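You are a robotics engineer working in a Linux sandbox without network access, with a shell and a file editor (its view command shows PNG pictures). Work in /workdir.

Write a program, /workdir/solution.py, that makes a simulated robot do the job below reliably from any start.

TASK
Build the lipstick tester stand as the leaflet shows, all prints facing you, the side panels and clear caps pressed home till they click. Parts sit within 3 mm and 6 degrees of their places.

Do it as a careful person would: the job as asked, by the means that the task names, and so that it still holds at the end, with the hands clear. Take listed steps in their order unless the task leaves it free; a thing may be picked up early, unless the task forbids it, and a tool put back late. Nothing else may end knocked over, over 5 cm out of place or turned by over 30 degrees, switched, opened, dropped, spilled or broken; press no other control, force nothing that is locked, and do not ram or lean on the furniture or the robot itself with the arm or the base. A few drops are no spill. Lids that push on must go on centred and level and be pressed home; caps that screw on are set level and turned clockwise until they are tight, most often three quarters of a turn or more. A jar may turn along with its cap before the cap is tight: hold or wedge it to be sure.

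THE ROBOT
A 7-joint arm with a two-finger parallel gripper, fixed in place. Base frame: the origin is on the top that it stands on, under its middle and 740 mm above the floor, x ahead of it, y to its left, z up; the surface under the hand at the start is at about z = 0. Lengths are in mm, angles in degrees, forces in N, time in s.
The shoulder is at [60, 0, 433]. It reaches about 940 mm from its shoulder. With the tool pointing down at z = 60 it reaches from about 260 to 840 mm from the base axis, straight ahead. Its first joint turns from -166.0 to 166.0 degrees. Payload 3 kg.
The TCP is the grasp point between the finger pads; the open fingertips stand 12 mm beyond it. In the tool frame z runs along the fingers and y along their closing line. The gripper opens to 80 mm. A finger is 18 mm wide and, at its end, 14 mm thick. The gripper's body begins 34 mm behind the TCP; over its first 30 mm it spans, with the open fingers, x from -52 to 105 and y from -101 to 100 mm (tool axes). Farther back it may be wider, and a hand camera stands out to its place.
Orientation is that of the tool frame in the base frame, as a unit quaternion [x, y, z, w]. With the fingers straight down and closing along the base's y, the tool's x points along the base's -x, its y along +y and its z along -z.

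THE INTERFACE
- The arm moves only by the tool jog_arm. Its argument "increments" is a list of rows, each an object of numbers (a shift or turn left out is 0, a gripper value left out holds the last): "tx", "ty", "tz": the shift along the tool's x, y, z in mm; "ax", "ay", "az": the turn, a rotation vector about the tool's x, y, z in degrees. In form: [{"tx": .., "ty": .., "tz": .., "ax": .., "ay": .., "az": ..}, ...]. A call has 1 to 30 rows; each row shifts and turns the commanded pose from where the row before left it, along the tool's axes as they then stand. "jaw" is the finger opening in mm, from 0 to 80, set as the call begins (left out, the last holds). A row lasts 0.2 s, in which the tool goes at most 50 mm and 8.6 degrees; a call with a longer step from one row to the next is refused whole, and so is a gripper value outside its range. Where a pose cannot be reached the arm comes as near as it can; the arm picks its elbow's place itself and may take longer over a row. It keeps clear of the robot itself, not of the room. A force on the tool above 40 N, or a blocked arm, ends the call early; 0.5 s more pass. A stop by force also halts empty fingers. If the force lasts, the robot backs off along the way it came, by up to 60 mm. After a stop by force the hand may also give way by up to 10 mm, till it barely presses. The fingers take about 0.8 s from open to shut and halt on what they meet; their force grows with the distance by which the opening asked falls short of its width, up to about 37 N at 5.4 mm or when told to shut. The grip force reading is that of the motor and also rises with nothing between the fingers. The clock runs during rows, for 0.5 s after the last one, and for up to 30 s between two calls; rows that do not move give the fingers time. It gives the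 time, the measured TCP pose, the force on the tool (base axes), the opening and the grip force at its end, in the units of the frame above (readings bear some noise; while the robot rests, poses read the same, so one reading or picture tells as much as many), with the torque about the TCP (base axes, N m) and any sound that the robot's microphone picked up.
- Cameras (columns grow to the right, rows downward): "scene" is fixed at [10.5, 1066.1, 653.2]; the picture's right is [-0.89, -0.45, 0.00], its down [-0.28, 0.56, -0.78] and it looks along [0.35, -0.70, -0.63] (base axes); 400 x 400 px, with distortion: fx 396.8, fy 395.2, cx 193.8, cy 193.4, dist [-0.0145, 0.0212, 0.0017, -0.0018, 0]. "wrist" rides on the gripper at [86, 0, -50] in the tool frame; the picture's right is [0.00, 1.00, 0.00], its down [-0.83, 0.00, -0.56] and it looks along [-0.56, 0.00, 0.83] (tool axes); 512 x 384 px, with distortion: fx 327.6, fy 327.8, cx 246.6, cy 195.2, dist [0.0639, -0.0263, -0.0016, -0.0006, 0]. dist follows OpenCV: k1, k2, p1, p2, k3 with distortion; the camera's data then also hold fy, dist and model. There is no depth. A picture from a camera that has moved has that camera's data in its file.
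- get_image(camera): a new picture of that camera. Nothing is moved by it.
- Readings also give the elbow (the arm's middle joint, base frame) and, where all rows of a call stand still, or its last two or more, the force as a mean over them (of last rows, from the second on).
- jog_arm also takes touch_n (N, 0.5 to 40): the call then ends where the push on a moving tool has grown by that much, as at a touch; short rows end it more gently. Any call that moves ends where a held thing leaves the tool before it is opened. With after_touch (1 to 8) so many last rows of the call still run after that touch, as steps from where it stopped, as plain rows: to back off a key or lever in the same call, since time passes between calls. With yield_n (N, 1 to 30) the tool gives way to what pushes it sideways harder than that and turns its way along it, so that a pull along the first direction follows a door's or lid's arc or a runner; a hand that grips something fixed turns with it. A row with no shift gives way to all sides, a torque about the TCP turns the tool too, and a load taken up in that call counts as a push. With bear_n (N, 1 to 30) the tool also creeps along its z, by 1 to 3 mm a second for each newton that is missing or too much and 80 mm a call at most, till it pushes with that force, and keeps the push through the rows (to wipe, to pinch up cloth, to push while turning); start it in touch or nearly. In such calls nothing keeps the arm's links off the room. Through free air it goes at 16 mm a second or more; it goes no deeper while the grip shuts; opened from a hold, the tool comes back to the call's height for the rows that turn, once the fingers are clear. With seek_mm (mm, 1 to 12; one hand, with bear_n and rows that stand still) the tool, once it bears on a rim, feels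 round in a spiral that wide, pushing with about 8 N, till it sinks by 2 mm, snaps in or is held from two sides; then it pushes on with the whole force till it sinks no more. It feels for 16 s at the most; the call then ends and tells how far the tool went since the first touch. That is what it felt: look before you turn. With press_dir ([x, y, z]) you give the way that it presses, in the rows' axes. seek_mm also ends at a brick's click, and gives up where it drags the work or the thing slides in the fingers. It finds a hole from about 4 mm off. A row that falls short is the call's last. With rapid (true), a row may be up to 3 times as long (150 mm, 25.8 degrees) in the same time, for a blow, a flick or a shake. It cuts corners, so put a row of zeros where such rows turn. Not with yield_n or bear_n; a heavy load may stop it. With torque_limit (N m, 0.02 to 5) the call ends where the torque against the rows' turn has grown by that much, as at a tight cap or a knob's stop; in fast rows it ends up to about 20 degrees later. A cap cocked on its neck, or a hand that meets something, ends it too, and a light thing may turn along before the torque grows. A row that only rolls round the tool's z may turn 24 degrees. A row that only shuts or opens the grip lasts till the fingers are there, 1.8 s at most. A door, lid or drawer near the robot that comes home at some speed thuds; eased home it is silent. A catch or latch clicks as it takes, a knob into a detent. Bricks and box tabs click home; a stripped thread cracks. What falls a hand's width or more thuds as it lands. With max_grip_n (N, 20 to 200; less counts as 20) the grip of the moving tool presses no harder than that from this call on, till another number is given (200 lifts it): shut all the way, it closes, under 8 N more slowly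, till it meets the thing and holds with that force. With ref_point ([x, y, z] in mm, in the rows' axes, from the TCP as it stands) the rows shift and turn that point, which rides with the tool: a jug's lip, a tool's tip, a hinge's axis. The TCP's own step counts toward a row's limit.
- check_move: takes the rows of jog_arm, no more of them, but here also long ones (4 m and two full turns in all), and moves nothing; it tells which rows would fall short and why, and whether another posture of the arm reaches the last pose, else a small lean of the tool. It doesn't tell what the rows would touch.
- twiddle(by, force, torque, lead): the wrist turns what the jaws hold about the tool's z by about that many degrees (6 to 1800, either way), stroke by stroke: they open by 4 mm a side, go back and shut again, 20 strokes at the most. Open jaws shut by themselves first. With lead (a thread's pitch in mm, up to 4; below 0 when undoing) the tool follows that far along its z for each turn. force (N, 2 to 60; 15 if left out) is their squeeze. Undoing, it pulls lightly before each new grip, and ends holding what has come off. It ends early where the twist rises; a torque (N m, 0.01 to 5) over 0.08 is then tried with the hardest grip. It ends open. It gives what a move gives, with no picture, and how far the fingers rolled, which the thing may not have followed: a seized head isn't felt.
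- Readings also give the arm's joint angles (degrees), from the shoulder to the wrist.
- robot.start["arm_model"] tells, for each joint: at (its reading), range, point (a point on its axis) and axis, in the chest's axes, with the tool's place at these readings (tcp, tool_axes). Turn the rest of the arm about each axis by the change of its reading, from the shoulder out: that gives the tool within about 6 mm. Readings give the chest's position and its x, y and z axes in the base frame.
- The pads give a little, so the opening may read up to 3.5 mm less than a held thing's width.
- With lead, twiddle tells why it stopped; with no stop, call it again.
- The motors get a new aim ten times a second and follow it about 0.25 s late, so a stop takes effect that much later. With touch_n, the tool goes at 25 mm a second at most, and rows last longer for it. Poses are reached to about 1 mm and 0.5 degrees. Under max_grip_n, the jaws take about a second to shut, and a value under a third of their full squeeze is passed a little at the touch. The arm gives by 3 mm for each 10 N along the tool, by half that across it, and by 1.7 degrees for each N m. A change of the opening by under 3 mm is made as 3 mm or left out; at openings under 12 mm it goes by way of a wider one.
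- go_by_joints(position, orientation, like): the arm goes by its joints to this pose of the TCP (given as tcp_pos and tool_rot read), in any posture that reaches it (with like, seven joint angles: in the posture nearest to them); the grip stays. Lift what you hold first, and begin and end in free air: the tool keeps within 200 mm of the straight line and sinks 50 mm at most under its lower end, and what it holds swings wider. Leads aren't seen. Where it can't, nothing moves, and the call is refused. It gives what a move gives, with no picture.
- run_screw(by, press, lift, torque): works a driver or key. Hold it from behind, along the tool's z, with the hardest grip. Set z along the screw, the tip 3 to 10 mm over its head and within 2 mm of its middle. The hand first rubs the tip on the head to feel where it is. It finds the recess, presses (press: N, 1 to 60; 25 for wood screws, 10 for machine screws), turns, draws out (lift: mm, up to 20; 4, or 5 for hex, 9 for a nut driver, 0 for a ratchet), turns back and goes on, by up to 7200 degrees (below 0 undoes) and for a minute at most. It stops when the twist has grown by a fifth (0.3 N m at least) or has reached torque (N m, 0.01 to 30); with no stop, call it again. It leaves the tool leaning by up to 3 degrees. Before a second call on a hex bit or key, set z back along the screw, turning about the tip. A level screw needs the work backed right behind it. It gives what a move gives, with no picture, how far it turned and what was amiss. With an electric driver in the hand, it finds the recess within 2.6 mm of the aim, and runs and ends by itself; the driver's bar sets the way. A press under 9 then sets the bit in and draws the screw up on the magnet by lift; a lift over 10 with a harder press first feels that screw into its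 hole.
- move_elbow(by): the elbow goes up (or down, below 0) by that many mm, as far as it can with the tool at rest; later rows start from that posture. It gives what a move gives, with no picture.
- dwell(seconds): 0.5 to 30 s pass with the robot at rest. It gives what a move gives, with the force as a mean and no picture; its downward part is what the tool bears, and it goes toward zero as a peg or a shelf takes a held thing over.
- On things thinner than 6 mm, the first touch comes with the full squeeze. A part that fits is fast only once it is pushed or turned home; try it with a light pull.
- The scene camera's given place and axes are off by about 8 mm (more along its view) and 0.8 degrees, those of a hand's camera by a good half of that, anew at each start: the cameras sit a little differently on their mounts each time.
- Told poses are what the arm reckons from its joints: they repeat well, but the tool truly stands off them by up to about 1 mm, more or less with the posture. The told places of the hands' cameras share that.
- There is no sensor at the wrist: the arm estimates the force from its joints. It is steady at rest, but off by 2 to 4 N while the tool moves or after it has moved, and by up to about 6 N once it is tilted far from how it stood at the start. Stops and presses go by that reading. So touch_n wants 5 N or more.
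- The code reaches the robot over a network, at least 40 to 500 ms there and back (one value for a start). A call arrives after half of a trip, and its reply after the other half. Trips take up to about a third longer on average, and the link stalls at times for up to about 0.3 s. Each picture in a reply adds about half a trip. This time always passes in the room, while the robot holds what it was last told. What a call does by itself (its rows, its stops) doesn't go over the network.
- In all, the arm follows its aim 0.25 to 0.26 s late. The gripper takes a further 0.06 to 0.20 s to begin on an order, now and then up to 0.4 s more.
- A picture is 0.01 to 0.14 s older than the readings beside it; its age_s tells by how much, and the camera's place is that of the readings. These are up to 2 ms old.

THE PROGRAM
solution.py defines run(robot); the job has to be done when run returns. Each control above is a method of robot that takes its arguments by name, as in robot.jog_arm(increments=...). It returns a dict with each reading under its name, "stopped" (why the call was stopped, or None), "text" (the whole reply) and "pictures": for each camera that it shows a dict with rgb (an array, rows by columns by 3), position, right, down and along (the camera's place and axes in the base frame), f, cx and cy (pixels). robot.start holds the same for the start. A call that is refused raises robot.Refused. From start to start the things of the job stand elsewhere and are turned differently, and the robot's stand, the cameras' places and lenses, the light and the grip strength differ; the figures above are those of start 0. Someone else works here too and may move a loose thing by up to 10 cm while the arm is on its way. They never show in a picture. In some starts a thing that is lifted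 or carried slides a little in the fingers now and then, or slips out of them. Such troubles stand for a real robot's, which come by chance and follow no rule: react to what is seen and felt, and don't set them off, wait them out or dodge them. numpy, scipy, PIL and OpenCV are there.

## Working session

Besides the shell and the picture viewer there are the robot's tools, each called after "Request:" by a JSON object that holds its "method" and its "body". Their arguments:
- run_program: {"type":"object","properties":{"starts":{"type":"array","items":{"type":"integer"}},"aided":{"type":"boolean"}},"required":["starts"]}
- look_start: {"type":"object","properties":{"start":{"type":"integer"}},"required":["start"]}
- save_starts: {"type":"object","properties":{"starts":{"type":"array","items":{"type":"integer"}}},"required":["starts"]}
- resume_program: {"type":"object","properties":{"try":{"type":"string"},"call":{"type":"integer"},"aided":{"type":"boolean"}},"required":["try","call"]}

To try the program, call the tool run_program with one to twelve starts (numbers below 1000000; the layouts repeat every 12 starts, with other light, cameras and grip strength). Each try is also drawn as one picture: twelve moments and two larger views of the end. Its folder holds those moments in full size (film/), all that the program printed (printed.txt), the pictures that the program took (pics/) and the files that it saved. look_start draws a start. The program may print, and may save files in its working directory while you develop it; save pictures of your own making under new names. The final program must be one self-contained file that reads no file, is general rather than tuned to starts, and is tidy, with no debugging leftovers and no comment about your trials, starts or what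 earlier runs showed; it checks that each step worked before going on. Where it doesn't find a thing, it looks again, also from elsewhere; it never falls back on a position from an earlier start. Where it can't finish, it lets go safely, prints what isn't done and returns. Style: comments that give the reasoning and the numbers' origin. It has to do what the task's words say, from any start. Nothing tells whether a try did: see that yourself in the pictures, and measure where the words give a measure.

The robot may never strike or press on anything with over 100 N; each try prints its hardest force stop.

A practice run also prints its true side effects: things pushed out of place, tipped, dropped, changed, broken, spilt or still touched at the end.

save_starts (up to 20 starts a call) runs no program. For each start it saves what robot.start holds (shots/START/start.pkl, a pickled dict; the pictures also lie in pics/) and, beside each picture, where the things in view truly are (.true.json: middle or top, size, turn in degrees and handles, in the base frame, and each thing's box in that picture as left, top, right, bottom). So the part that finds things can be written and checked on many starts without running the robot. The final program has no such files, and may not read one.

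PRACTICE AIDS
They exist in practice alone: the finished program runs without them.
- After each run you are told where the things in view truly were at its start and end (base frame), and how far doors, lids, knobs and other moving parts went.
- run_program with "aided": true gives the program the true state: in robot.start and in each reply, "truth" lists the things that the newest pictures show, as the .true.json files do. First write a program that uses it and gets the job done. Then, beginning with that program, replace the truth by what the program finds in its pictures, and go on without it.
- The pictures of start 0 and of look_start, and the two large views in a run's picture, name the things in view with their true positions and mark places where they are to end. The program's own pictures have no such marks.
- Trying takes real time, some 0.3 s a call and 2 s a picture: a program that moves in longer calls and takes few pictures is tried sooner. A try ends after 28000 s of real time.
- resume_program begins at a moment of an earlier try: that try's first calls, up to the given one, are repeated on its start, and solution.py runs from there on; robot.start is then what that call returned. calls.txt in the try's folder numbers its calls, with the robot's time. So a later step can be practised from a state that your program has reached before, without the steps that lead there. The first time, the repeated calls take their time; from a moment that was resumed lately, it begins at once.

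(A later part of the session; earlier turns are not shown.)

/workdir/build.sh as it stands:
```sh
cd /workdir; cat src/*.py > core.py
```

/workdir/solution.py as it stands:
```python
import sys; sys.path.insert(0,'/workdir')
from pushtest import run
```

```bash
cd /workdir && sh build.sh && cp core.py solution.py && cp core.py core_final2.py && mkdir -p bak61 && cp src/*.py bak61/ && awk 'length>120{print FILENAME": "FNR}' solution.py; grep -n -i 'start [0-9]\|trial\|debug\|open(\|pickle\|truth' solution.py; python3 -m pyflakes solution.py 2>&1 | head; wc -l solution.py; cat src/d_eyes.py
```

```text
1262:            trials = moves @ poses[:, None]
1263:            scores = self.score(trials.reshape(-1, 4, 4)).reshape(len(poses), tries)
1264:            poses = trials[np.arange(len(poses)), scores.argmax(1)]
python3.13: No module named pyflakes
2054 solution.py


# ------------------------------------------------------------------ pictures

# Colours relative to the table's wood, which cancels the camera's cast: mean
# and spread of lightness, warmth and pinkness (see tones_of), measured on
# the parts. A second row is the same stuff in shade or at a glancing angle.
COLOURS = {
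    'wood': [(.2, -.04, -.01, .16, .06, .028), (-.25, .07, -.005, .35, .06, .028)],
    'black': [(-1.1, -.255, .025, .28, .05, .025), (-1.2, 0, .02, .4, .12, .04)],
    'white': [(.41, -.295, -.005, .18, .045, .022), (.08, -.23, 0, .2, .04, .02)],
    'grey': [(-.07, -.335, .025, .3, .04, .02)],
    'clear': [(-.02, -.28, -.052, .16, .05, .017), (-.09, -.18, -.033, .17, .05, .017),
              (-.35, -.23, -.012, .17, .05, .014)],  # on the tray
    'pink': [(0, -.18, .105, .26, .06, .03)],
    'gold': [(-.58, .71, -.12, .22, .13, .055), (-.5, .49, -.03, .18, .12, .055)],
    'maroon': [(-.75, .07, .7, .28, .08, .16), (-.8, .16, .42, .3, .07, .16),
               (.1, -.2, .3, .22, .05, .12)],  # under glare
    'teal': [(-.34, -.21, -.21, .25, .075, .05)],
    'violet': [(-.68, -.16, .31, .26, .08, .1), (-.72, -.38, .58, .22, .12, .13)],
    'cocoa': [(-.92, .25, .085, .24, .095, .045)],
    'sand': [(-.14, .07, .05, .17, .045, .02), (-.49, .155, .058, .17, .05, .022)],
    'ruby': [(-.78, .32, .52, .22, .08, .17), (-.6, .26, 1.02, .25, .08, .14)],
    'coral': [(-.55, .52, .26, .24, .13, .05)],
    'peony': [(-.42, -.035, .46, .24, .065, .1), (-.2, -.15, .58, .22, .06, .07)],
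}


def tones_of(picture, wood):
    """Lightness, warmth and pinkness, as logarithms. Warmth runs from white to the wood's hue."""
    rgb = picture / wood + 0.06
    r, g, b = np.log(rgb).transpose(2, 0, 1)
    r = np.where(picture[..., 0] > 245, np.maximum(r, g + 0.55 * (g - b)), r)  # red is first to saturate
    return np.log(rgb.mean(2)), 0.5 * (r - g) + 0.87 * (g - b), 0.87 * (r - g) - 0.5 * (g - b)


def frame_of(picture):
    axes = np.array([picture['right'], picture['down'], picture['along']]).T
    return rigid(Rotation.from_matrix(axes).as_matrix(), picture['position'])


class Camera:
    """What is known of the hand camera."""

    def __init__(self, picture, tool):
        self.in_tool = inv(tool) @ frame_of(picture)
        self.slant = np.eye(4)  # how it truly sits, from where it is told to
        self.wood = None  # the table's colour as it sees it


class View:
    """A picture of the hand camera, freed of its distortion."""

    def __init__(self, picture, camera, opening):
        self.camera, self.told = camera, frame_of(picture)
        self.wood = self.colours = None  # the likenesses, in bytes to save memory, and the wood they are reckoned by
        self.focal = np.array([picture['f'], picture['fy']])
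        self.centre = np.array([picture['cx'], picture['cy']])
        K = np.vstack([np.c_[np.diag(self.focal), self.centre], [0, 0, 1]])
        size = picture['rgb'].shape[1::-1]
        x, y = cv2.initUndistortRectifyMap(K, np.array(picture['dist']), None, K, size, cv2.CV_32F)
        self.rgb = cv2.remap(picture['rgb'].astype(np.float32), x, y, cv2.INTER_CUBIC).clip(0, 255)
        hidden = ((x < 1) | (y < 1) | (x > size[0] - 2) | (y > size[1] - 2)).astype(np.uint8)
        for finger in np.split(fingers(opening), 2):
            for part in (finger[finger[:, 2] > -15], finger[finger[:, 2] < -7]):
                self.paint(hidden, apply(self.told @ inv(camera.in_tool), part))
        self.clear = 1 - cv2.dilate(hidden, np.ones((7, 7))).astype(np.float32)

    def pose(self):
        return self.told @ self.camera.slant

    def eye(self):
        return self.pose()[:3, 3]

    def project(self, points):
        local = apply(inv(self.pose()), points)
        return local[..., :2] / np.maximum(local[..., 2:], 1e-3) * self.focal + self.centre

    def rays(self, pixels):
        flat = (pixels - self.centre) / self.focal
        return unit(np.concatenate([flat, np.ones_like(flat[..., :1])], -1)) @ self.pose()[:3, :3].T

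    def paint(self, mask, points):
        """Mark the pixels that a convex body covers."""
        points = points[apply(inv(self.pose()), points)[:, 2] > 20]
        if len(points):
            cv2.fillConvexPoly(mask, cv2.convexHull(self.project(points).round().astype(np.int32)), 1)

    def uncovered(self, things):
        """1 where neither the fingers nor any of the things fill the picture."""
        mask = np.zeros(self.clear.shape, np.uint8)
        for thing in things:
            for solid in thing.solids:
                self.paint(mask, apply(thing.pose, solid.skin(50)))
        return self.clear * (1 - cv2.dilate(mask, np.ones((5, 5))))

    def tones(self):
        """The camera sets its exposure anew for each picture, so the wood in it is the measure of lightness."""
        smooth = cv2.GaussianBlur(self.rgb, None, 0.7)
        light, warm, pink = tones_of(smooth[::4, ::4], self.camera.wood)
        wood = light[(abs(warm) < 0.13) & (abs(pink) < 0.04) & (light > -0.7)]
        exposure = np.percentile(wood, 60) - 0.09 if len(wood) > 0.02 * light.size else 0.0
        return tones_of(smooth, self.camera.wood * np.exp(exposure))

    def likeness(self, colour):
        """How well each pixel suits a colour, beside the colour that suits it best (0 to 1)."""
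        if self.wood is not self.camera.wood:
            tones = self.tones()
            density = {name: sum(np.exp(-0.5 * sum(((t - m) / s) ** 2 for t, m, s in zip(tones, row, row[3:])))
                                 / (row[3] * row[4] * row[5]) for row in rows) for name, rows in COLOURS.items()}
            best = np.max([*density.values(), 2 * density['wood']], axis=0) + 1
            shares = {name: d / best for name, d in density.items()}
            shares['brown'] = np.maximum(shares['cocoa'], shares['sand'])
            shares['hole'] = np.clip((cv2.blur(tones[0], (41, 41)) - tones[0]) / 0.3, 0, 1)
            self.wood, self.colours = self.camera.wood, {name: np.uint8(255 * s + 0.5) for name, s in shares.items()}
        return self.colours[colour] / np.float32(255)


def sample(image, pixels):
    """An image's values at any array of pixel positions; zero outside it."""
    flat = pixels.reshape(-1, 2).clip(-9, 9999).astype(np.float32)
    rows = np.resize(flat, (len(flat) // 1000 + 1, 1000, 2))  # remap wants a picture-sized map
    values = cv2.remap(image, rows, None, cv2.INTER_LINEAR)
    return values.reshape(-1, *image.shape[2:])[:len(flat)].reshape(pixels.shape[:-1] + image.shape[2:])


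def wood_colour(views):
    """Under any cast the table is the warmest of the wide surfaces. So begin at the warm
    end of the pixels that are neither saturated nor dark, and move to the nearest peak."""
    rgb = np.vstack([cv2.blur(v.rgb, (3, 3))[::3, ::3][v.clear[::3, ::3] > 0] for v in views]) + 1
    rgb = rgb[(rgb.max(1) < 248) & (rgb[:, 1] > 50)]
    warmth = np.log(rgb[:, 0] / rgb[:, 2])
    peak = np.percentile(warmth, 90)
    for _ in range(3):
        peak = np.median(warmth[abs(warmth - peak) < 0.15])
    return np.median(rgb[abs(warmth - peak) < 0.15], axis=0)


# ------------------------------------------------------------------- fitting

def outline(thing, view, others):
    """Points of the thing, in its own frame, at which the picture should show
    an edge; with their pixels, the outward normals there and the colour inside."""
    eye = view.eye()
    step = np.clip(norm(thing.middle() - eye) / 70, 1.5, 5)
    edges = [s.edges(apply(inv(thing.pose), eye), step) for s in thing.coloured]
    points, tangents = (np.vstack(a) for a in zip(*edges))
    colours = np.repeat([s.colour for s in thing.coloured], [len(p) for p, _ in edges])
    pixels = view.project(apply(thing.pose, points))
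    along = view.project(apply(thing.pose, points + 0.1 * tangents)) - pixels
    normals = unit(along)[:, ::-1] * [1, -1]
    distance = norm(apply(thing.pose, points) - eye)
    names, own = np.array([s.colour for s in thing.looks]), []
    good = (sample(view.clear, pixels) > 0.99) & (norm(along) * distance > 0.2 * 0.1 * view.focal[0])
    for side in (-1, 1):
        depth, solid = thing.hit(eye, view.rays(pixels + side * 0.6 * normals))
        seen = np.where(np.isfinite(depth), names[solid], '')
        own.append(seen == colours)
        good &= (depth > distance - 6) & (seen != 'any')
    good &= own[0] != own[1]
    for other in others:
        if good.any() and other is not thing:
            good[good] = other.hit(eye, view.rays(pixels[good]))[0] > distance[good] - 1
    normals *= np.where(own[0], 1, -1)[:, None]
    return points[good], pixels[good], normals[good], colours[good]


def find_edges(view, pixels, normals, colours, reach):
    """Along each normal, the offset to the likeliest edge, and the trust in it
    (0 to 1). An edge is a peak of the colour's slope, best with the right
    colour inside and another outside, and within about `reach` pixels."""
    steps = np.arange(-2 * reach - 3, 2 * reach + 3.1, 0.5)
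    spots = pixels[:, None] + steps[:, None] * normals[:, None]
    rgb = sample(view.rgb, spots) / view.camera.wood
    slope = gaussian_filter1d(rgb, 1.4, axis=1, order=1)
    slope = norm(slope - 0.7 * slope.mean(2, keepdims=True))  # shadows change lightness more than hue
    own = np.zeros(slope.shape)
    for colour in set(colours):
        own[colours == colour] = sample(view.likeness(colour), spots[colours == colour])
    own = gaussian_filter1d(own, 1.5, axis=1)
    before, here, after = slope[:, 3:-5], slope[:, 4:-4], slope[:, 5:-3]
    trust = (here >= before) * (here > after) * here / (here + 0.01) * sample(view.clear, spots[:, 4:-4])
    trust *= 0.15 + 0.85 * np.maximum(own[:, :-8] - own[:, 8:], 0)
    offsets = steps[4:-4] + 0.25 * (before - after) / np.minimum(before - 2 * here + after, -1e-9)
    best = np.arange(len(pixels)), np.argmax(trust * np.exp(-0.5 * (steps[4:-4] / reach) ** 2), axis=1)
    return offsets[best] * (trust[best] > 0), trust[best]


def fit(thing, views, others, leeway, frame, reaches=(8, 5, 3, 2, 1.5), slant_leeway=np.zeros(6)):
    """Move the thing till its outline lies on the pictures' edges. `leeway` is how
    far it may be off along and about the axes of `frame`, and `slant_leeway` the
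    same for the camera on its mount. Gives the share of the outline that was found."""
    camera, start, slant = views[0].camera, thing.pose, views[0].camera.slant
    leeway = np.r_[leeway, slant_leeway]
    free = np.eye(12)[leeway > 0] * leeway

    def put(x):
        thing.pose = frame @ twist((x @ free)[:6]) @ inv(frame) @ start
        camera.slant = slant @ twist((x @ free)[6:])

    def misses(x):
        put(x)
        return np.concatenate([np.sum((view.project(apply(thing.pose, points)) - edges) * normals, 1)
                               for view, points, edges, normals, _ in found])

    x = np.zeros(len(free))
    for reach in reaches:
        found = []
        for view in views:
            points, pixels, normals, colours = outline(thing, view, others)
            if len(points):
                offsets, trust = find_edges(view, pixels, normals, colours, reach)
                found.append((view, points, pixels + offsets[:, None] * normals, normals, trust))
        if not found:
            return 0.0
        trust, miss = np.concatenate([f[4] for f in found]), misses(x)
        J = np.array([misses(x + 0.01 * e) - miss for e in np.eye(len(x))]).T * 100
        step = np.zeros(len(x))
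        for _ in range(6):  # Cauchy weights let stray edges count for little
            weights = trust / (reach ** 2 + (2.5 * (miss + J @ step)) ** 2) * 1.5
            step = -np.linalg.solve(J.T @ (J * weights[:, None]) + np.eye(len(x)), J.T @ (weights * miss) + x)
        x += step
        miss = misses(x)
    return np.sum(trust * np.exp(-0.5 * miss ** 2)) / (len(trust) + 10)


def is_seen(points, view, others):
    """For each point, if it is in the picture and neither the fingers nor the others hide it."""
    pixels = view.project(points)
    seen = sample(view.clear, pixels) > 0.99
    for other in others:
        seen &= other.hit(view.eye(), view.rays(pixels))[0] > norm(points - view.eye()) - 2
    return seen


def cap_facing(cap, view, others):
    """Evidence that a lying cap's top is where its pose says, and not its mouth.
    Seen at a slant, a lid is darker than its rim and a mouth lighter, and through
    a mouth the wood looks warmer. The weights are fitted on pictures of caps."""
    eye = apply(inv(cap.pose), view.eye())
    up, a = unit(eye * (X + Y)), np.radians(np.linspace(-45, 45, 13))[:, None]
    near, far = (43.8, 0) if eye[2] > 21.9 else (0, 43.8)
    evidence, tones = -0.38, view.tones()
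    for z, side, tone, weight in ((near, 1, 0, -12.7), (far, -1, 1, 18.0), (far, 1, 1, 5.4)):
        arc = side * np.cos(a) * up + np.sin(a) * np.cross(Z, up)
        points = apply(cap.pose, z * Z + np.array([5, 5.8, 6.6, 7.4, 9, 9.5, 10])[:, None, None] * arc)
        if is_seen(points, view, others).mean() < 0.8:
            return 0.0
        values = sample(tones[tone], view.project(points))
        evidence += weight * np.median(values[:4].mean(0) - values[4:].mean(0))  # the median drops highlights
    return evidence * np.sign(near - far)


def bar_facing(bar, view, others):
    """Evidence that a bar's three colour swatches are on its front. Their hue
    differs from the bar's by 0.18 or more; a bare side varies by under 0.05."""
    side = unit(apply(inv(bar.pose), view.eye()))[1]
    points = apply(bar.pose, [[(x + d, 17 * np.sign(side), 9) for d in (-27, -8, 0, 8, 27)] for x in (-55, 0, 55)])
    hues = sample(np.dstack(view.tones()[1:]), view.project(points))
    contrast = norm(hues[:, 1:4].mean(1) - hues[:, ::4].mean(1))[is_seen(points, view, others).all(1)]
    if abs(side) < 0.3 or len(contrast) < 2:
        return 0.0
    return -np.sign(side) * (2.0 if np.median(contrast) > 0.1 else -0.6)


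def panel_facing(panel, view, others):
    """Evidence that a panel's tall end is where its pose says: more of its outline is found that way."""
    right, wrong = (fit(Thing('panel', pose), [view], others, [2, 2, 0, 0, 0, 2], shift(*panel.middle()), (3, 2, 1.5))
                    for pose in (panel.pose, flipped(panel)))
    return 10 * (right - wrong)


def shade_suits(lipstick, views, others):
    """For each of the shades, how well it suits a lipstick's base and bullet."""
    points = apply(lipstick.pose, np.vstack([solid.skin(4) for solid in lipstick.solids[::2]]))
    spots = [view.project(points[is_seen(points, view, others)]) for view in views]
    return [np.log(np.concatenate([sample(view.likeness(shade), s) for view, s in zip(views, spots)]) + 0.02).mean()
            for shade in SHADES]


# ----------------------------------------------------------------- searching

class Matcher:
    """Rates poses of a kind of thing by how much of its colours they explain."""

    def __init__(self, kind, views, known):
        self.thing = Thing(kind, shift())
        solids = self.thing.coloured
        step = max(8, np.sqrt(sum(np.prod(np.sort(s.half)[1:]) for s in solids) / 8))
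        parts = []
        for solid in solids:
            points, areas = solid.patches(step)
            bare = np.min([s.distance(points + 0.05 * unit(areas)) for s in self.thing.looks], axis=0) > 0
            bare &= norm(areas) > 5
            parts.append((points[bare], areas[bare], [solid.colour] * bare.sum()))
        self.points, self.areas, self.colours = (np.concatenate(a) for a in zip(*parts))
        self.views = views
        self.evidence = [{colour: self.votes(view, colour) * mask for colour in np.unique(self.colours)}
                         for view, mask in ((view, view.uncovered(known)) for view in views)]

    def votes(self, view, colour):
        """How much each pixel speaks for a colour, or against it."""
        likeness = view.likeness(colour)
        if self.thing.kind in ('cap', 'white', 'grey'):  # a patch far wider than these is the floor or a counter
            half = int(3.6 * self.thing.solids[0].half[1] * view.focal[0] / view.eye()[2])
            likeness = likeness - cv2.medianBlur(np.uint8(255 * likeness), 2 * min(half, 120) + 1) / np.float32(255)
        return likeness - (0.1 if colour == 'gold' else 0.35)  # gold mirrors, so that little of it need look so

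    def score(self, poses):
        """The area, as the cameras see it, that has the right colour, less that which hasn't. The
        measure is the thing's mean silhouette, which is a quarter of its surface."""
        totals = {colour: np.zeros(len(poses)) for colour in self.evidence[0]}
        for view, evidence in zip(self.views, self.evidence):
            shown = np.maximum(unit(apply(inv(poses), view.eye()[None])[:, 0] - self.points.mean(0)) @ self.areas.T, 0)
            pixels = view.project(apply(poses, self.points))
            for colour, image in evidence.items():
                mine = self.colours == colour
                totals[colour] += np.sum(shown[:, mine] * sample(image, pixels[:, mine]), 1)
        if 'gold' in totals:  # a lipstick needs both its colours, for wood in shade looks like sand
            totals = {'both': 2.3 * np.sqrt(np.prod(np.maximum(list(totals.values()), 0), axis=0))}
        return 4 * sum(totals.values()) / norm(self.areas).sum()

    def guesses(self, rests, count, random):
        """Rest poses, turned at random and slid along the table till a patch lies on a pixel of its colour."""
        guesses = []
        for view, evidence in zip(self.views, self.evidence):
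            for colour, image in evidence.items():
                pixels = np.argwhere(image > 0.2)[:, ::-1]
                if len(pixels):
                    n = count // (len(self.views) * len(evidence))
                    rays = view.rays(random.choice(pixels, n) + 0.0)
                    poses = twists(random.uniform(-180, 180, (n, 1)) * np.eye(6)[5]) @ random.choice(rests, n)
                    patch = apply(poses, random.choice(self.points[self.colours == colour], (n, 1)))[:, 0]
                    seen = view.eye() + rays * ((patch[:, 2] - view.eye()[2]) / rays[:, 2])[:, None]
                    poses[:, :3, 3] += seen - patch
                    guesses.append(poses[rays[:, 2] < -0.3])
        return np.concatenate(guesses + [np.zeros((0, 4, 4))])

    def climb(self, poses, leeway, random, rounds=10, tries=30):
        """Improve each pose by random steps, ever smaller, about the thing's middle."""
        for k in range(rounds):
            steps = random.normal(size=(len(poses), tries, 6)) * leeway * 0.75 ** k
            steps[:, 0] = 0
            middles = apply(poses, Z[None] * self.thing.height / 2)
            moves = twists(steps.reshape(-1, 6)).reshape(len(poses), tries, 4, 4)
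            moves[..., :3, 3] += middles - (moves[..., :3, :3] @ middles[..., None])[..., 0]
            trials = moves @ poses[:, None]
            scores = self.score(trials.reshape(-1, 4, 4)).reshape(len(poses), tries)
            poses = trials[np.arange(len(poses)), scores.argmax(1)]
        return poses

    def distinct(self, poses, scores, count):
        """The best poses, leaving out those that are much like a better one."""
        size = self.thing.solids[0].half * (not self.thing.round)
        ends = apply(poses, [size * (X + Y), -size * (X + Y) + self.thing.height * Z])
        free, chosen = scores > 0, []
        while free.any() and len(chosen) < count:
            chosen.append(np.argmax(np.where(free, scores, -1)))
            free &= norm(ends - ends[chosen[-1]]).max(1) > 18 + size.max() / 4
        return poses[chosen]
```

Request:
{"method": "run_program", "body": {"starts": [100,101,102,103,104,105,106,107]}}

```text
start 100: the program ran to its end; ended at 1303 s after 720 calls; force stops 0; side effects: none; picture: runs/061_start100/film.png
truly, at the start (base frame, mm): lipstick stand plinth middle [578.0, 38.0, 10.0], turned -134.0 degrees; white tier bar middle [427.0, 191.0, 9.0], turned 50.0 degrees; ruby tester lipstick middle [776.0, 395.0, 38.0], turned 45.0 degrees; coral tester lipstick middle [904.0, 127.0, 38.0], turned -152.0 degrees; peony tester lipstick middle [835.0, 325.0, 38.0], turned -70.0 degrees; grey tier bar middle [319.0, 219.0, 9.0], turned 50.0 degrees; violet tester lipstick middle [387.0, 38.0, 38.0], turned 37.0 degrees; cocoa tester lipstick middle [525.0, 436.0, 38.0], turned -82.0 degrees; sand tester lipstick middle [436.0, 325.0, 38.0], turned 1.0 degrees; header card middle [437.0, -203.0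, 104.0], turned -137.0 degrees; applicator pot middle [256.0, 36.0, 27.0], turned -1.0 degrees; stepped side panel middle [394.0, -97.0, 58.0], turned -137.0 degrees; stepped side panel middle [335.0, -152.0, 58.0], turned -137.0 degrees; clear lipstick cap middle [582.0, 463.0, 11.0], turned -26.0 degrees; clear lipstick cap middle [653.0, 447.0, 11.0], turned -137.0 degrees; clear lipstick cap middle [530.0, 201.0, 11.0], turned -143.0 degrees
truly, at the end (base frame, mm): lipstick stand plinth middle [578.0, 39.0, 10.0], turned -134.0 degrees; white tier bar middle [570.0, 87.0, 43.0], turned -134.0 degrees; ruby tester lipstick middle [608.0, 126.0, 76.0], turned -44.0 degrees; coral tester lipstick middle [570.0, 87.0, 76.0], turned -154.0 degrees; peony tester lipstick middle [532.0, 48.0, 76.0], turned -113.0 degrees; grey tier bar middle [610.0, 48.0, 79.0], turned -134.0 degrees; violet tester lipstick middle [649.0, 87.0, 112.0], turned 51.0 degrees; cocoa tester lipstick middle [610.0, 48.0, 112.0], turned -69.0 degrees; sand tester lipstick middle [572.0, 8.0, 112.0], turned -29.0 degrees; header card middle [642.0, 16.0, 106.0], turned -134.0 degrees; applicator pot middle [481.0, -23.0, 37.0], turned -146.0 degrees; stepped side panel middle [523.0, -1.0, 50.0], turned -134.0 degrees; stepped side panel middle [655.0, 135.0, 50.0], turned -134.0 degrees; clear lipstick cap middle [608.0, 126.0, 96.0], turned 61.0 degrees; clear lipstick cap middle [570.0, 87.0, 96.0], turned 136.0 degrees; clear lipstick cap middle [649.0, 87.0, 132.0], turned 1.0 degrees
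Trying again: it does not go in.
The stand is built.

start 101: the program ran to its end; ended at 1204 s after 726 calls; force stops 0; side effects: none; picture: runs/061_start101/film.png
truly, at the start (base frame, mm): lipstick stand plinth middle [409.0, 342.0, 10.0], turned -94.0 degrees; white tier bar middle [128.0, 394.0, 9.0], turned -142.0 degrees; ruby tester lipstick middle [473.0, 538.0, 38.0], turned -27.0 degrees; coral tester lipstick middle [555.0, 627.0, 38.0], turned -56.0 degrees; peony tester lipstick middle [360.0, 718.0, 38.0], turned -172.0 degrees; grey tier bar middle [270.0, 363.0, 9.0], turned -91.0 degrees; violet tester lipstick middle [480.0, 693.0, 38.0], turned -4.0 degrees; cocoa tester lipstick middle [204.0, 510.0, 38.0], turned -68.0 degrees; sand tester lipstick middle [512.0, 634.0, 38.0], turned 22.0 degrees; header card middle [432.0, 70.0, 104.0], turned -83.0 degrees; applicator pot middle [172.0, 248.0, 27.0], turned 54.0 degrees; stepped side panel middle [321.0, 97.0, 58.0], turned -83.0 degrees; stepped side panel middle [331.0, 17.0, 58.0], turned -83.0 degrees; clear lipstick cap middle [424.0, 577.0, 11.0], turned 95.0 degrees; clear lipstick cap middle [215.0, 732.0, 11.0], turned 85.0 degrees; clear lipstick cap middle [269.0, 713.0, 11.0], turned 53.0 degrees
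truly, at the end (base frame, mm): lipstick stand plinth middle [409.0, 342.0, 10.0], turned -94.0 degrees; white tier bar middle [371.0, 374.0, 43.0], turned -94.0 degrees; ruby tester lipstick middle [375.0, 429.0, 76.0], turned 121.0 degrees; coral tester lipstick middle [371.0, 374.0, 76.0], turned -37.0 degrees; peony tester lipstick middle [366.0, 319.0, 76.0], turned 162.0 degrees; grey tier bar middle [427.0, 369.0, 79.0], turned -94.0 degrees; violet tester lipstick middle [432.0, 424.0, 112.0], turned 146.0 degrees; cocoa tester lipstick middle [428.0, 369.0, 112.0], turned -176.0 degrees; sand tester lipstick middle [424.0, 315.0, 112.0], turned -122.0 degrees; header card middle [473.0, 366.0, 106.0], turned -94.0 degrees; applicator pot middle [374.0, 233.0, 37.0], turned 22.0 degrees; stepped side panel middle [392.0, 277.0, 50.0], turned -94.0 degrees; stepped side panel middle [406.0, 466.0, 50.0], turned -94.0 degrees; clear lipstick cap middle [424.0, 315.0, 132.0], turned 10.0 degrees; clear lipstick cap middle [371.0, 374.0, 96.0], turned -156.0 degrees; clear lipstick cap middle [375.0, 429.0, 96.0], turned 30.0 degrees
Looking again: the cap is not where it should be.
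The stand is built.

start 102: the program ran to its end; ended at 1079 s after 671 calls; force stops 0; side effects: none; picture: runs/061_start102/film.png
truly, at the start (base frame, mm): lipstick stand plinth middle [500.0, 33.0, 10.0], turned -135.0 degrees; white tier bar middle [398.0, 180.0, 9.0], turned -139.0 degrees; ruby tester lipstick middle [248.0, 182.0, 38.0], turned -3.0 degrees; coral tester lipstick middle [680.0, 154.0, 38.0], turned 99.0 degrees; peony tester lipstick middle [851.0, 152.0, 38.0], turned 9.0 degrees; grey tier bar middle [421.0, 121.0, 9.0], turned 44.0 degrees; violet tester lipstick middle [803.0, 226.0, 38.0], turned 98.0 degrees; cocoa tester lipstick middle [727.0, 331.0, 38.0], turned -37.0 degrees; sand tester lipstick middle [744.0, 214.0, 38.0], turned -45.0 degrees; applicator pot middle [210.0, 53.0, 27.0], turned 3.0 degrees; stepped side panel middle [287.0, -78.0, 58.0], turned -140.0 degrees; stepped side panel middle [226.0, -130.0, 58.0], turned -140.0 degrees; clear lipstick cap middle [364.0, 347.0, 11.0], turned -21.0 degrees; clear lipstick cap middle [546.0, 488.0, 11.0], turned -132.0 degrees; clear lipstick cap middle [430.0, 430.0, 11.0], turned -56.0 degrees; clear lipstick cap middle [370.0, 259.0, 11.0], turned -8.0 degrees
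truly, at the end (base frame, mm): lipstick stand plinth middle [495.0, 33.0, 10.0], turned -135.0 degrees; white tier bar middle [487.0, 81.0, 43.0], turned -135.0 degrees; ruby tester lipstick middle [526.0, 121.0, 76.0], turned 60.0 degrees; coral tester lipstick middle [487.0, 81.0, 76.0], turned -153.0 degrees; peony tester lipstick middle [449.0, 42.0, 76.0], turned 3.0 degrees; grey tier bar middle [527.0, 42.0, 79.0], turned -135.0 degrees; violet tester lipstick middle [566.0, 81.0, 112.0], turned -86.0 degrees; cocoa tester lipstick middle [527.0, 42.0, 112.0], turned 162.0 degrees; sand tester lipstick middle [489.0, 3.0, 112.0], turned 157.0 degrees; header card middle [559.0, 11.0, 106.0], turned -134.0 degrees; applicator pot middle [397.0, -28.0, 37.0], turned -145.0 degrees; stepped side panel middle [440.0, -6.0, 50.0], turned -134.0 degrees; stepped side panel middle [573.0, 130.0, 50.0], turned -135.0 degrees; clear lipstick cap middle [527.0, 42.0, 132.0], turned 146.0 degrees; clear lipstick cap middle [487.0, 81.0, 96.0], turned 162.0 degrees; clear lipstick cap middle [489.0, 3.0, 132.0], turned -67.0 degrees
Trying again: the card does not sit well.
Trying again: the card does not sit well.
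The stand is built.

start 103: the program ran to its end; ended at 1710 s after 799 calls; force stops 0; side effects: none; picture: runs/061_start103/film.png
truly, at the start (base frame, mm): lipstick stand plinth middle [334.0, -370.0, 10.0], turned -180.0 degrees; white tier bar middle [363.0, -180.0, 9.0], turned 177.0 degrees; ruby tester lipstick middle [716.0, -413.0, 38.0], turned 45.0 degrees; coral tester lipstick middle [505.0, -468.0, 38.0], turned 179.0 degrees; peony tester lipstick middle [665.0, -546.0, 38.0], turned 161.0 degrees; grey tier bar middle [338.0, -258.0, 9.0], turned 179.0 degrees; violet tester lipstick middle [706.0, -140.0, 38.0], turned -160.0 degrees; cocoa tester lipstick middle [728.0, -191.0, 38.0], turned 140.0 degrees; sand tester lipstick middle [464.0, -108.0, 38.0], turned -170.0 degrees; header card middle [43.0, -389.0, 104.0], turned 180.0 degrees; stepped side panel middle [83.0, -282.0, 58.0], turned 180.0 degrees; stepped side panel middle [3.0, -282.0, 58.0], turned 180.0 degrees; clear lipstick cap middle [725.0, -337.0, 11.0], turned 113.0 degrees; clear lipstick cap middle [614.0, -81.0, 11.0], turned 132.0 degrees; clear lipstick cap middle [424.0, -53.0, 11.0], turned -44.0 degrees; clear lipstick cap middle [596.0, -529.0, 11.0], turned 4.0 degrees
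truly, at the end (base frame, mm): lipstick stand plinth middle [334.0, -370.0, 10.0], turned -180.0 degrees; white tier bar middle [361.0, -330.0, 43.0], turned -180.0 degrees; ruby tester lipstick middle [417.0, -330.0, 76.0], turned -179.0 degrees; coral tester lipstick middle [362.0, -330.0, 76.0], turned -38.0 degrees; peony tester lipstick middle [306.0, -330.0, 76.0], turned 118.0 degrees; grey tier bar middle [363.0, -386.0, 79.0], turned -180.0 degrees; violet tester lipstick middle [418.0, -386.0, 112.0], turned 170.0 degrees; cocoa tester lipstick middle [363.0, -387.0, 112.0], turned 79.0 degrees; sand tester lipstick middle [308.0, -387.0, 112.0], turned 90.0 degrees; header card middle [362.0, -431.0, 106.0], turned -180.0 degrees; applicator pot middle [222.0, -344.0, 37.0], turned 124.0 degrees; stepped side panel middle [267.0, -358.0, 50.0], turned -180.0 degrees; stepped side panel middle [457.0, -357.0, 50.0], turned -180.0 degrees; clear lipstick cap middle [418.0, -386.0, 132.0], turned 147.0 degrees; clear lipstick cap middle [306.0, -330.0, 96.0], turned -179.0 degrees; clear lipstick cap middle [308.0, -387.0, 132.0], turned -165.0 degrees
Looking again: the cap is not where it should be.
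Looking again: the cap is not where it should be.
The stand is built.

start 104: the program ran to its end; ended at 1441 s after 831 calls; force stops 0; side effects: none; picture: runs/061_start104/film.png
truly, at the start (base frame, mm): lipstick stand plinth middle [574.0, 61.0, 10.0], turned -132.0 degrees; white tier bar middle [348.0, 247.0, 9.0], turned -64.0 degrees; ruby tester lipstick middle [799.0, 150.0, 38.0], turned -147.0 degrees; coral tester lipstick middle [873.0, 215.0, 38.0], turned 163.0 degrees; peony tester lipstick middle [735.0, 74.0, 38.0], turned -136.0 degrees; grey tier bar middle [244.0, 83.0, 9.0], turned 34.0 degrees; violet tester lipstick middle [437.0, 108.0, 38.0], turned -81.0 degrees; cocoa tester lipstick middle [498.0, 392.0, 38.0], turned 115.0 degrees; sand tester lipstick middle [520.0, 222.0, 38.0], turned 37.0 degrees; header card middle [406.0, -155.0, 104.0], turned -139.0 degrees; applicator pot middle [496.0, -224.0, 27.0], turned -2.0 degrees; stepped side panel middle [366.0, -48.0, 58.0], turned -139.0 degrees; clear lipstick cap middle [499.0, 160.0, 11.0], turned -117.0 degrees; clear lipstick cap middle [730.0, 271.0, 27.0], turned -135.0 degrees; clear lipstick cap middle [553.0, 296.0, 11.0], turned 154.0 degrees; clear lipstick cap middle [819.0, 363.0, 11.0], turned 121.0 degrees
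truly, at the end (base frame, mm): lipstick stand plinth middle [575.0, 61.0, 10.0], turned -132.0 degrees; white tier bar middle [348.0, 247.0, 9.0], turned -64.0 degrees; ruby tester lipstick middle [799.0, 150.0, 38.0], turned -147.0 degrees; coral tester lipstick middle [873.0, 215.0, 38.0], turned 163.0 degrees; peony tester lipstick middle [735.0, 74.0, 38.0], turned -136.0 degrees; grey tier bar middle [244.0, 83.0, 9.0], turned 34.0 degrees; violet tester lipstick middle [501.0, 427.0, 38.0], turned 153.0 degrees; cocoa tester lipstick middle [546.0, 385.0, 38.0], turned -154.0 degrees; sand tester lipstick middle [520.0, 222.0, 38.0], turned 37.0 degrees; header card middle [406.0, -155.0, 104.0], turned -139.0 degrees; applicator pot middle [496.0, -224.0, 27.0], turned -2.0 degrees; stepped side panel middle [649.0, 161.0, 50.0], turned -132.0 degrees; stepped side panel middle [459.0, 246.0, 3.0], turned 136.0 degrees; clear lipstick cap middle [401.0, 404.0, 11.0], turned -150.0 degrees; clear lipstick cap middle [730.0, 271.0, 27.0], turned -135.0 degrees; clear lipstick cap middle [395.0, 92.0, 11.0], turned 120.0 degrees
Looking again: the panel is not where it should be.
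Trying again: no grasp of the panel has room.
Trying again: no grasp of the panel has room.
Trying again: no grasp of the panel has room.
Trying again: no grasp of the panel has room.
Trying again: no grasp of the panel has room.
Looking again: the panel is not where it should be.
Trying again: no grasp of the panel has room.
Trying again: no grasp of the panel has room.
Trying again: no grasp of the panel has room.
Trying again: no grasp of the panel has room.
Not done: panel, white, grey, violet, cocoa, sand, ruby, coral, peony, cap, cap, cap, cap, cap, cap, pot, card

start 105: the program ran to its end; ended at 1218 s after 616 calls; force stops 0; side effects: none; picture: runs/061_start105/film.png
truly, at the start (base frame, mm): lipstick stand plinth middle [447.0, -331.0, 10.0], turned 180.0 degrees; white tier bar middle [418.0, -118.0, 9.0], turned 178.0 degrees; ruby tester lipstick middle [693.0, -38.0, 38.0], turned 80.0 degrees; coral tester lipstick middle [622.0, -156.0, 38.0], turned -180.0 degrees; peony tester lipstick middle [467.0, -28.0, 38.0], turned -63.0 degrees; grey tier bar middle [396.0, -199.0, 9.0], turned 173.0 degrees; violet tester lipstick middle [551.0, -179.0, 38.0], turned -73.0 degrees; cocoa tester lipstick middle [603.0, -204.0, 38.0], turned -25.0 degrees; sand tester lipstick middle [689.0, -405.0, 38.0], turned -99.0 degrees; header card middle [138.0, -390.0, 104.0], turned 179.0 degrees; applicator pot middle [261.0, -25.0, 27.0], turned -179.0 degrees; stepped side panel middle [180.0, -284.0, 58.0], turned 179.0 degrees; stepped side panel middle [100.0, -282.0, 58.0], turned 179.0 degrees; clear lipstick cap middle [815.0, -264.0, 11.0], turned -125.0 degrees; clear lipstick cap middle [567.0, -444.0, 11.0], turned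 7.0 degrees; clear lipstick cap middle [629.0, -391.0, 11.0], turned -32.0 degrees
truly, at the end (base frame, mm): lipstick stand plinth middle [447.0, -331.0, 10.0], turned 180.0 degrees; white tier bar middle [475.0, -291.0, 43.0], turned 180.0 degrees; ruby tester lipstick middle [531.0, -292.0, 76.0], turned -165.0 degrees; coral tester lipstick middle [476.0, -292.0, 76.0], turned -57.0 degrees; peony tester lipstick middle [421.0, -291.0, 76.0], turned 79.0 degrees; grey tier bar middle [476.0, -348.0, 79.0], turned 180.0 degrees; violet tester lipstick middle [531.0, -348.0, 112.0], turned -106.0 degrees; cocoa tester lipstick middle [476.0, -348.0, 112.0], turned 1.0 degrees; sand tester lipstick middle [421.0, -348.0, 112.0], turned -136.0 degrees; header card middle [475.0, -392.0, 106.0], turned 180.0 degrees; applicator pot middle [335.0, -304.0, 37.0], turned 10.0 degrees; stepped side panel middle [380.0, -319.0, 50.0], turned 180.0 degrees; stepped side panel middle [570.0, -319.0, 50.0], turned 180.0 degrees; clear lipstick cap middle [421.0, -291.0, 96.0], turned 91.0 degrees; clear lipstick cap middle [531.0, -348.0, 132.0], turned -46.0 degrees; clear lipstick cap middle [421.0, -348.0, 132.0], turned -120.0 degrees
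The stand is built.

start 106: the program ran to its end; ended at 1199 s after 760 calls; force stops 0; side effects: none; picture: runs/061_start106/film.png
truly, at the start (base frame, mm): lipstick stand plinth middle [501.0, -29.0, 10.0], turned -137.0 degrees; white tier bar middle [233.0, 122.0, 9.0], turned -128.0 degrees; ruby tester lipstick middle [734.0, 120.0, 38.0], turned 172.0 degrees; coral tester lipstick middle [476.0, 179.0, 38.0], turned 65.0 degrees; peony tester lipstick middle [635.0, -49.0, 38.0], turned -54.0 degrees; grey tier bar middle [419.0, 49.0, 9.0], turned -133.0 degrees; violet tester lipstick middle [511.0, 211.0, 38.0], turned 90.0 degrees; cocoa tester lipstick middle [563.0, 351.0, 38.0], turned 93.0 degrees; sand tester lipstick middle [824.0, 88.0, 38.0], turned 85.0 degrees; header card middle [354.0, -259.0, 104.0], turned -126.0 degrees; applicator pot middle [254.0, -8.0, 27.0], turned -150.0 degrees; stepped side panel middle [291.0, -164.0, 58.0], turned -126.0 degrees; stepped side panel middle [244.0, -229.0, 58.0], turned -126.0 degrees; clear lipstick cap middle [688.0, 64.0, 11.0], turned -144.0 degrees; clear lipstick cap middle [644.0, 418.0, 11.0], turned -169.0 degrees; clear lipstick cap middle [372.0, 252.0, 11.0], turned 46.0 degrees
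truly, at the end (base frame, mm): lipstick stand plinth middle [501.0, -29.0, 10.0], turned -137.0 degrees; white tier bar middle [495.0, 20.0, 43.0], turned -137.0 degrees; ruby tester lipstick middle [536.0, 58.0, 76.0], turned 104.0 degrees; coral tester lipstick middle [496.0, 20.0, 76.0], turned -167.0 degrees; peony tester lipstick middle [456.0, -18.0, 76.0], turned -174.0 degrees; grey tier bar middle [534.0, -21.0, 79.0], turned -137.0 degrees; violet tester lipstick middle [574.0, 16.0, 112.0], turned 76.0 degrees; cocoa tester lipstick middle [534.0, -21.0, 112.0], turned 54.0 degrees; sand tester lipstick middle [494.0, -59.0, 112.0], turned 114.0 degrees; header card middle [564.0, -55.0, 106.0], turned -137.0 degrees; applicator pot middle [402.0, -86.0, 37.0], turned -65.0 degrees; stepped side panel middle [583.0, 65.0, 50.0], turned -137.0 degrees; stepped side panel middle [445.0, -66.0, 50.0], turned -137.0 degrees; clear lipstick cap middle [536.0, 58.0, 96.0], turned 31.0 degrees; clear lipstick cap middle [456.0, -18.0, 96.0], turned 157.0 degrees; clear lipstick cap middle [574.0, 16.0, 132.0], turned -1.0 degrees
Looking again: the cap is not where it should be.
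Looking again: the cap is not where it should be.
Trying again: the card does not sit well.
The stand is built.

start 107: the program ran to its end; ended at 1342 s after 852 calls; force stops 0; side effects: none; picture: runs/061_start107/film.png
truly, at the start (base frame, mm): lipstick stand plinth middle [371.0, 341.0, 10.0], turned -88.0 degrees; white tier bar middle [230.0, 285.0, 9.0], turned -98.0 degrees; ruby tester lipstick middle [54.0, 499.0, 38.0], turned -105.0 degrees; coral tester lipstick middle [480.0, 723.0, 38.0], turned -117.0 degrees; peony tester lipstick middle [514.0, 681.0, 38.0], turned -8.0 degrees; grey tier bar middle [89.0, 289.0, 9.0], turned -93.0 degrees; violet tester lipstick middle [445.0, 530.0, 38.0], turned 55.0 degrees; cocoa tester lipstick middle [179.0, 706.0, 38.0], turned -72.0 degrees; sand tester lipstick middle [378.0, 516.0, 38.0], turned 67.0 degrees; header card middle [461.0, 80.0, 104.0], turned -92.0 degrees; applicator pot middle [181.0, 463.0, 27.0], turned -13.0 degrees; stepped side panel middle [355.0, 123.0, 58.0], turned -92.0 degrees; stepped side panel middle [353.0, 43.0, 58.0], turned -92.0 degrees; clear lipstick cap middle [314.0, 695.0, 10.0], turned 91.0 degrees; clear lipstick cap middle [250.0, 438.0, 11.0], turned -160.0 degrees; clear lipstick cap middle [237.0, 714.0, 11.0], turned -54.0 degrees
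truly, at the end (base frame, mm): lipstick stand plinth middle [371.0, 341.0, 10.0], turned -88.0 degrees; white tier bar middle [330.0, 368.0, 43.0], turned -88.0 degrees; ruby tester lipstick middle [329.0, 423.0, 76.0], turned -25.0 degrees; coral tester lipstick middle [330.0, 369.0, 76.0], turned -157.0 degrees; peony tester lipstick middle [333.0, 314.0, 76.0], turned -3.0 degrees; grey tier bar middle [386.0, 370.0, 79.0], turned -88.0 degrees; violet tester lipstick middle [384.0, 425.0, 112.0], turned 89.0 degrees; cocoa tester lipstick middle [387.0, 370.0, 112.0], turned -91.0 degrees; sand tester lipstick middle [389.0, 315.0, 112.0], turned 47.0 degrees; header card middle [431.0, 372.0, 106.0], turned -88.0 degrees; applicator pot middle [349.0, 228.0, 37.0], turned 51.0 degrees; stepped side panel middle [361.0, 274.0, 50.0], turned -88.0 degrees; stepped side panel middle [354.0, 464.0, 50.0], turned -88.0 degrees; clear lipstick cap middle [330.0, 369.0, 96.0], turned -168.0 degrees; clear lipstick cap middle [384.0, 425.0, 132.0], turned 71.0 degrees; clear lipstick cap middle [389.0, 315.0, 132.0], turned 13.0 degrees
Looking again: the panel is not where it should be.
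Looking again: the pot is not where it should be.
Looking again: the pot is not where it should be.
Looking again: the card is not where it should be.
The stand is built.
```

```bash
cd /workdir; cat runs/061_start104/printed.txt | head -20; ls runs/061_start104 runs/061_start104/pics | head -20; ls runs/061_start104/pics | wc -l; grep -n 'left the tool' runs/061_start104/calls.txt | cut -c1-200; sed -n 85,100p runs/061_start104/calls.txt | cut -c1-200
```

```text
Looking again: the panel is not where it should be.
Trying again: no grasp of the panel has room.
Trying again: no grasp of the panel has room.
Trying again: no grasp of the panel has room.
Trying again: no grasp of the panel has room.
Trying again: no grasp of the panel has room.
Looking again: the panel is not where it should be.
Trying again: no grasp of the panel has room.
Trying again: no grasp of the panel has room.
Trying again: no grasp of the panel has room.
Trying again: no grasp of the panel has room.
Not done: panel, white, grey, violet, cocoa, sand, ruby, coral, peony, cap, cap, cap, cap, cap, cap, pot, card
runs/061_start104:
calls.txt
film
film.png
pics
printed.txt
solution.py

runs/061_start104/pics:
000_scene.json
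000_scene.png
000_wrist.json
000_wrist.png
003_wrist.json
003_wrist.png
007_wrist.json
007_wrist.png
012_wrist.json
012_wrist.png
016_wrist.json
258
85 152.4 s go_by_joints
86 154.4 s go_by_joints
87 156.4 s go_by_joints
88 157.2 s jog_arm
89 157.4 s get_image
90 159.5 s go_by_joints
91 160.4 s jog_arm
92 160.5 s get_image
93 166.8 s go_by_joints
94 167.7 s jog_arm
95 167.9 s get_image
96 171.8 s jog_arm
97 173.5 s go_by_joints
98 175.3 s go_by_joints
99 176.2 s jog_arm
100 176.3 s get_image
```

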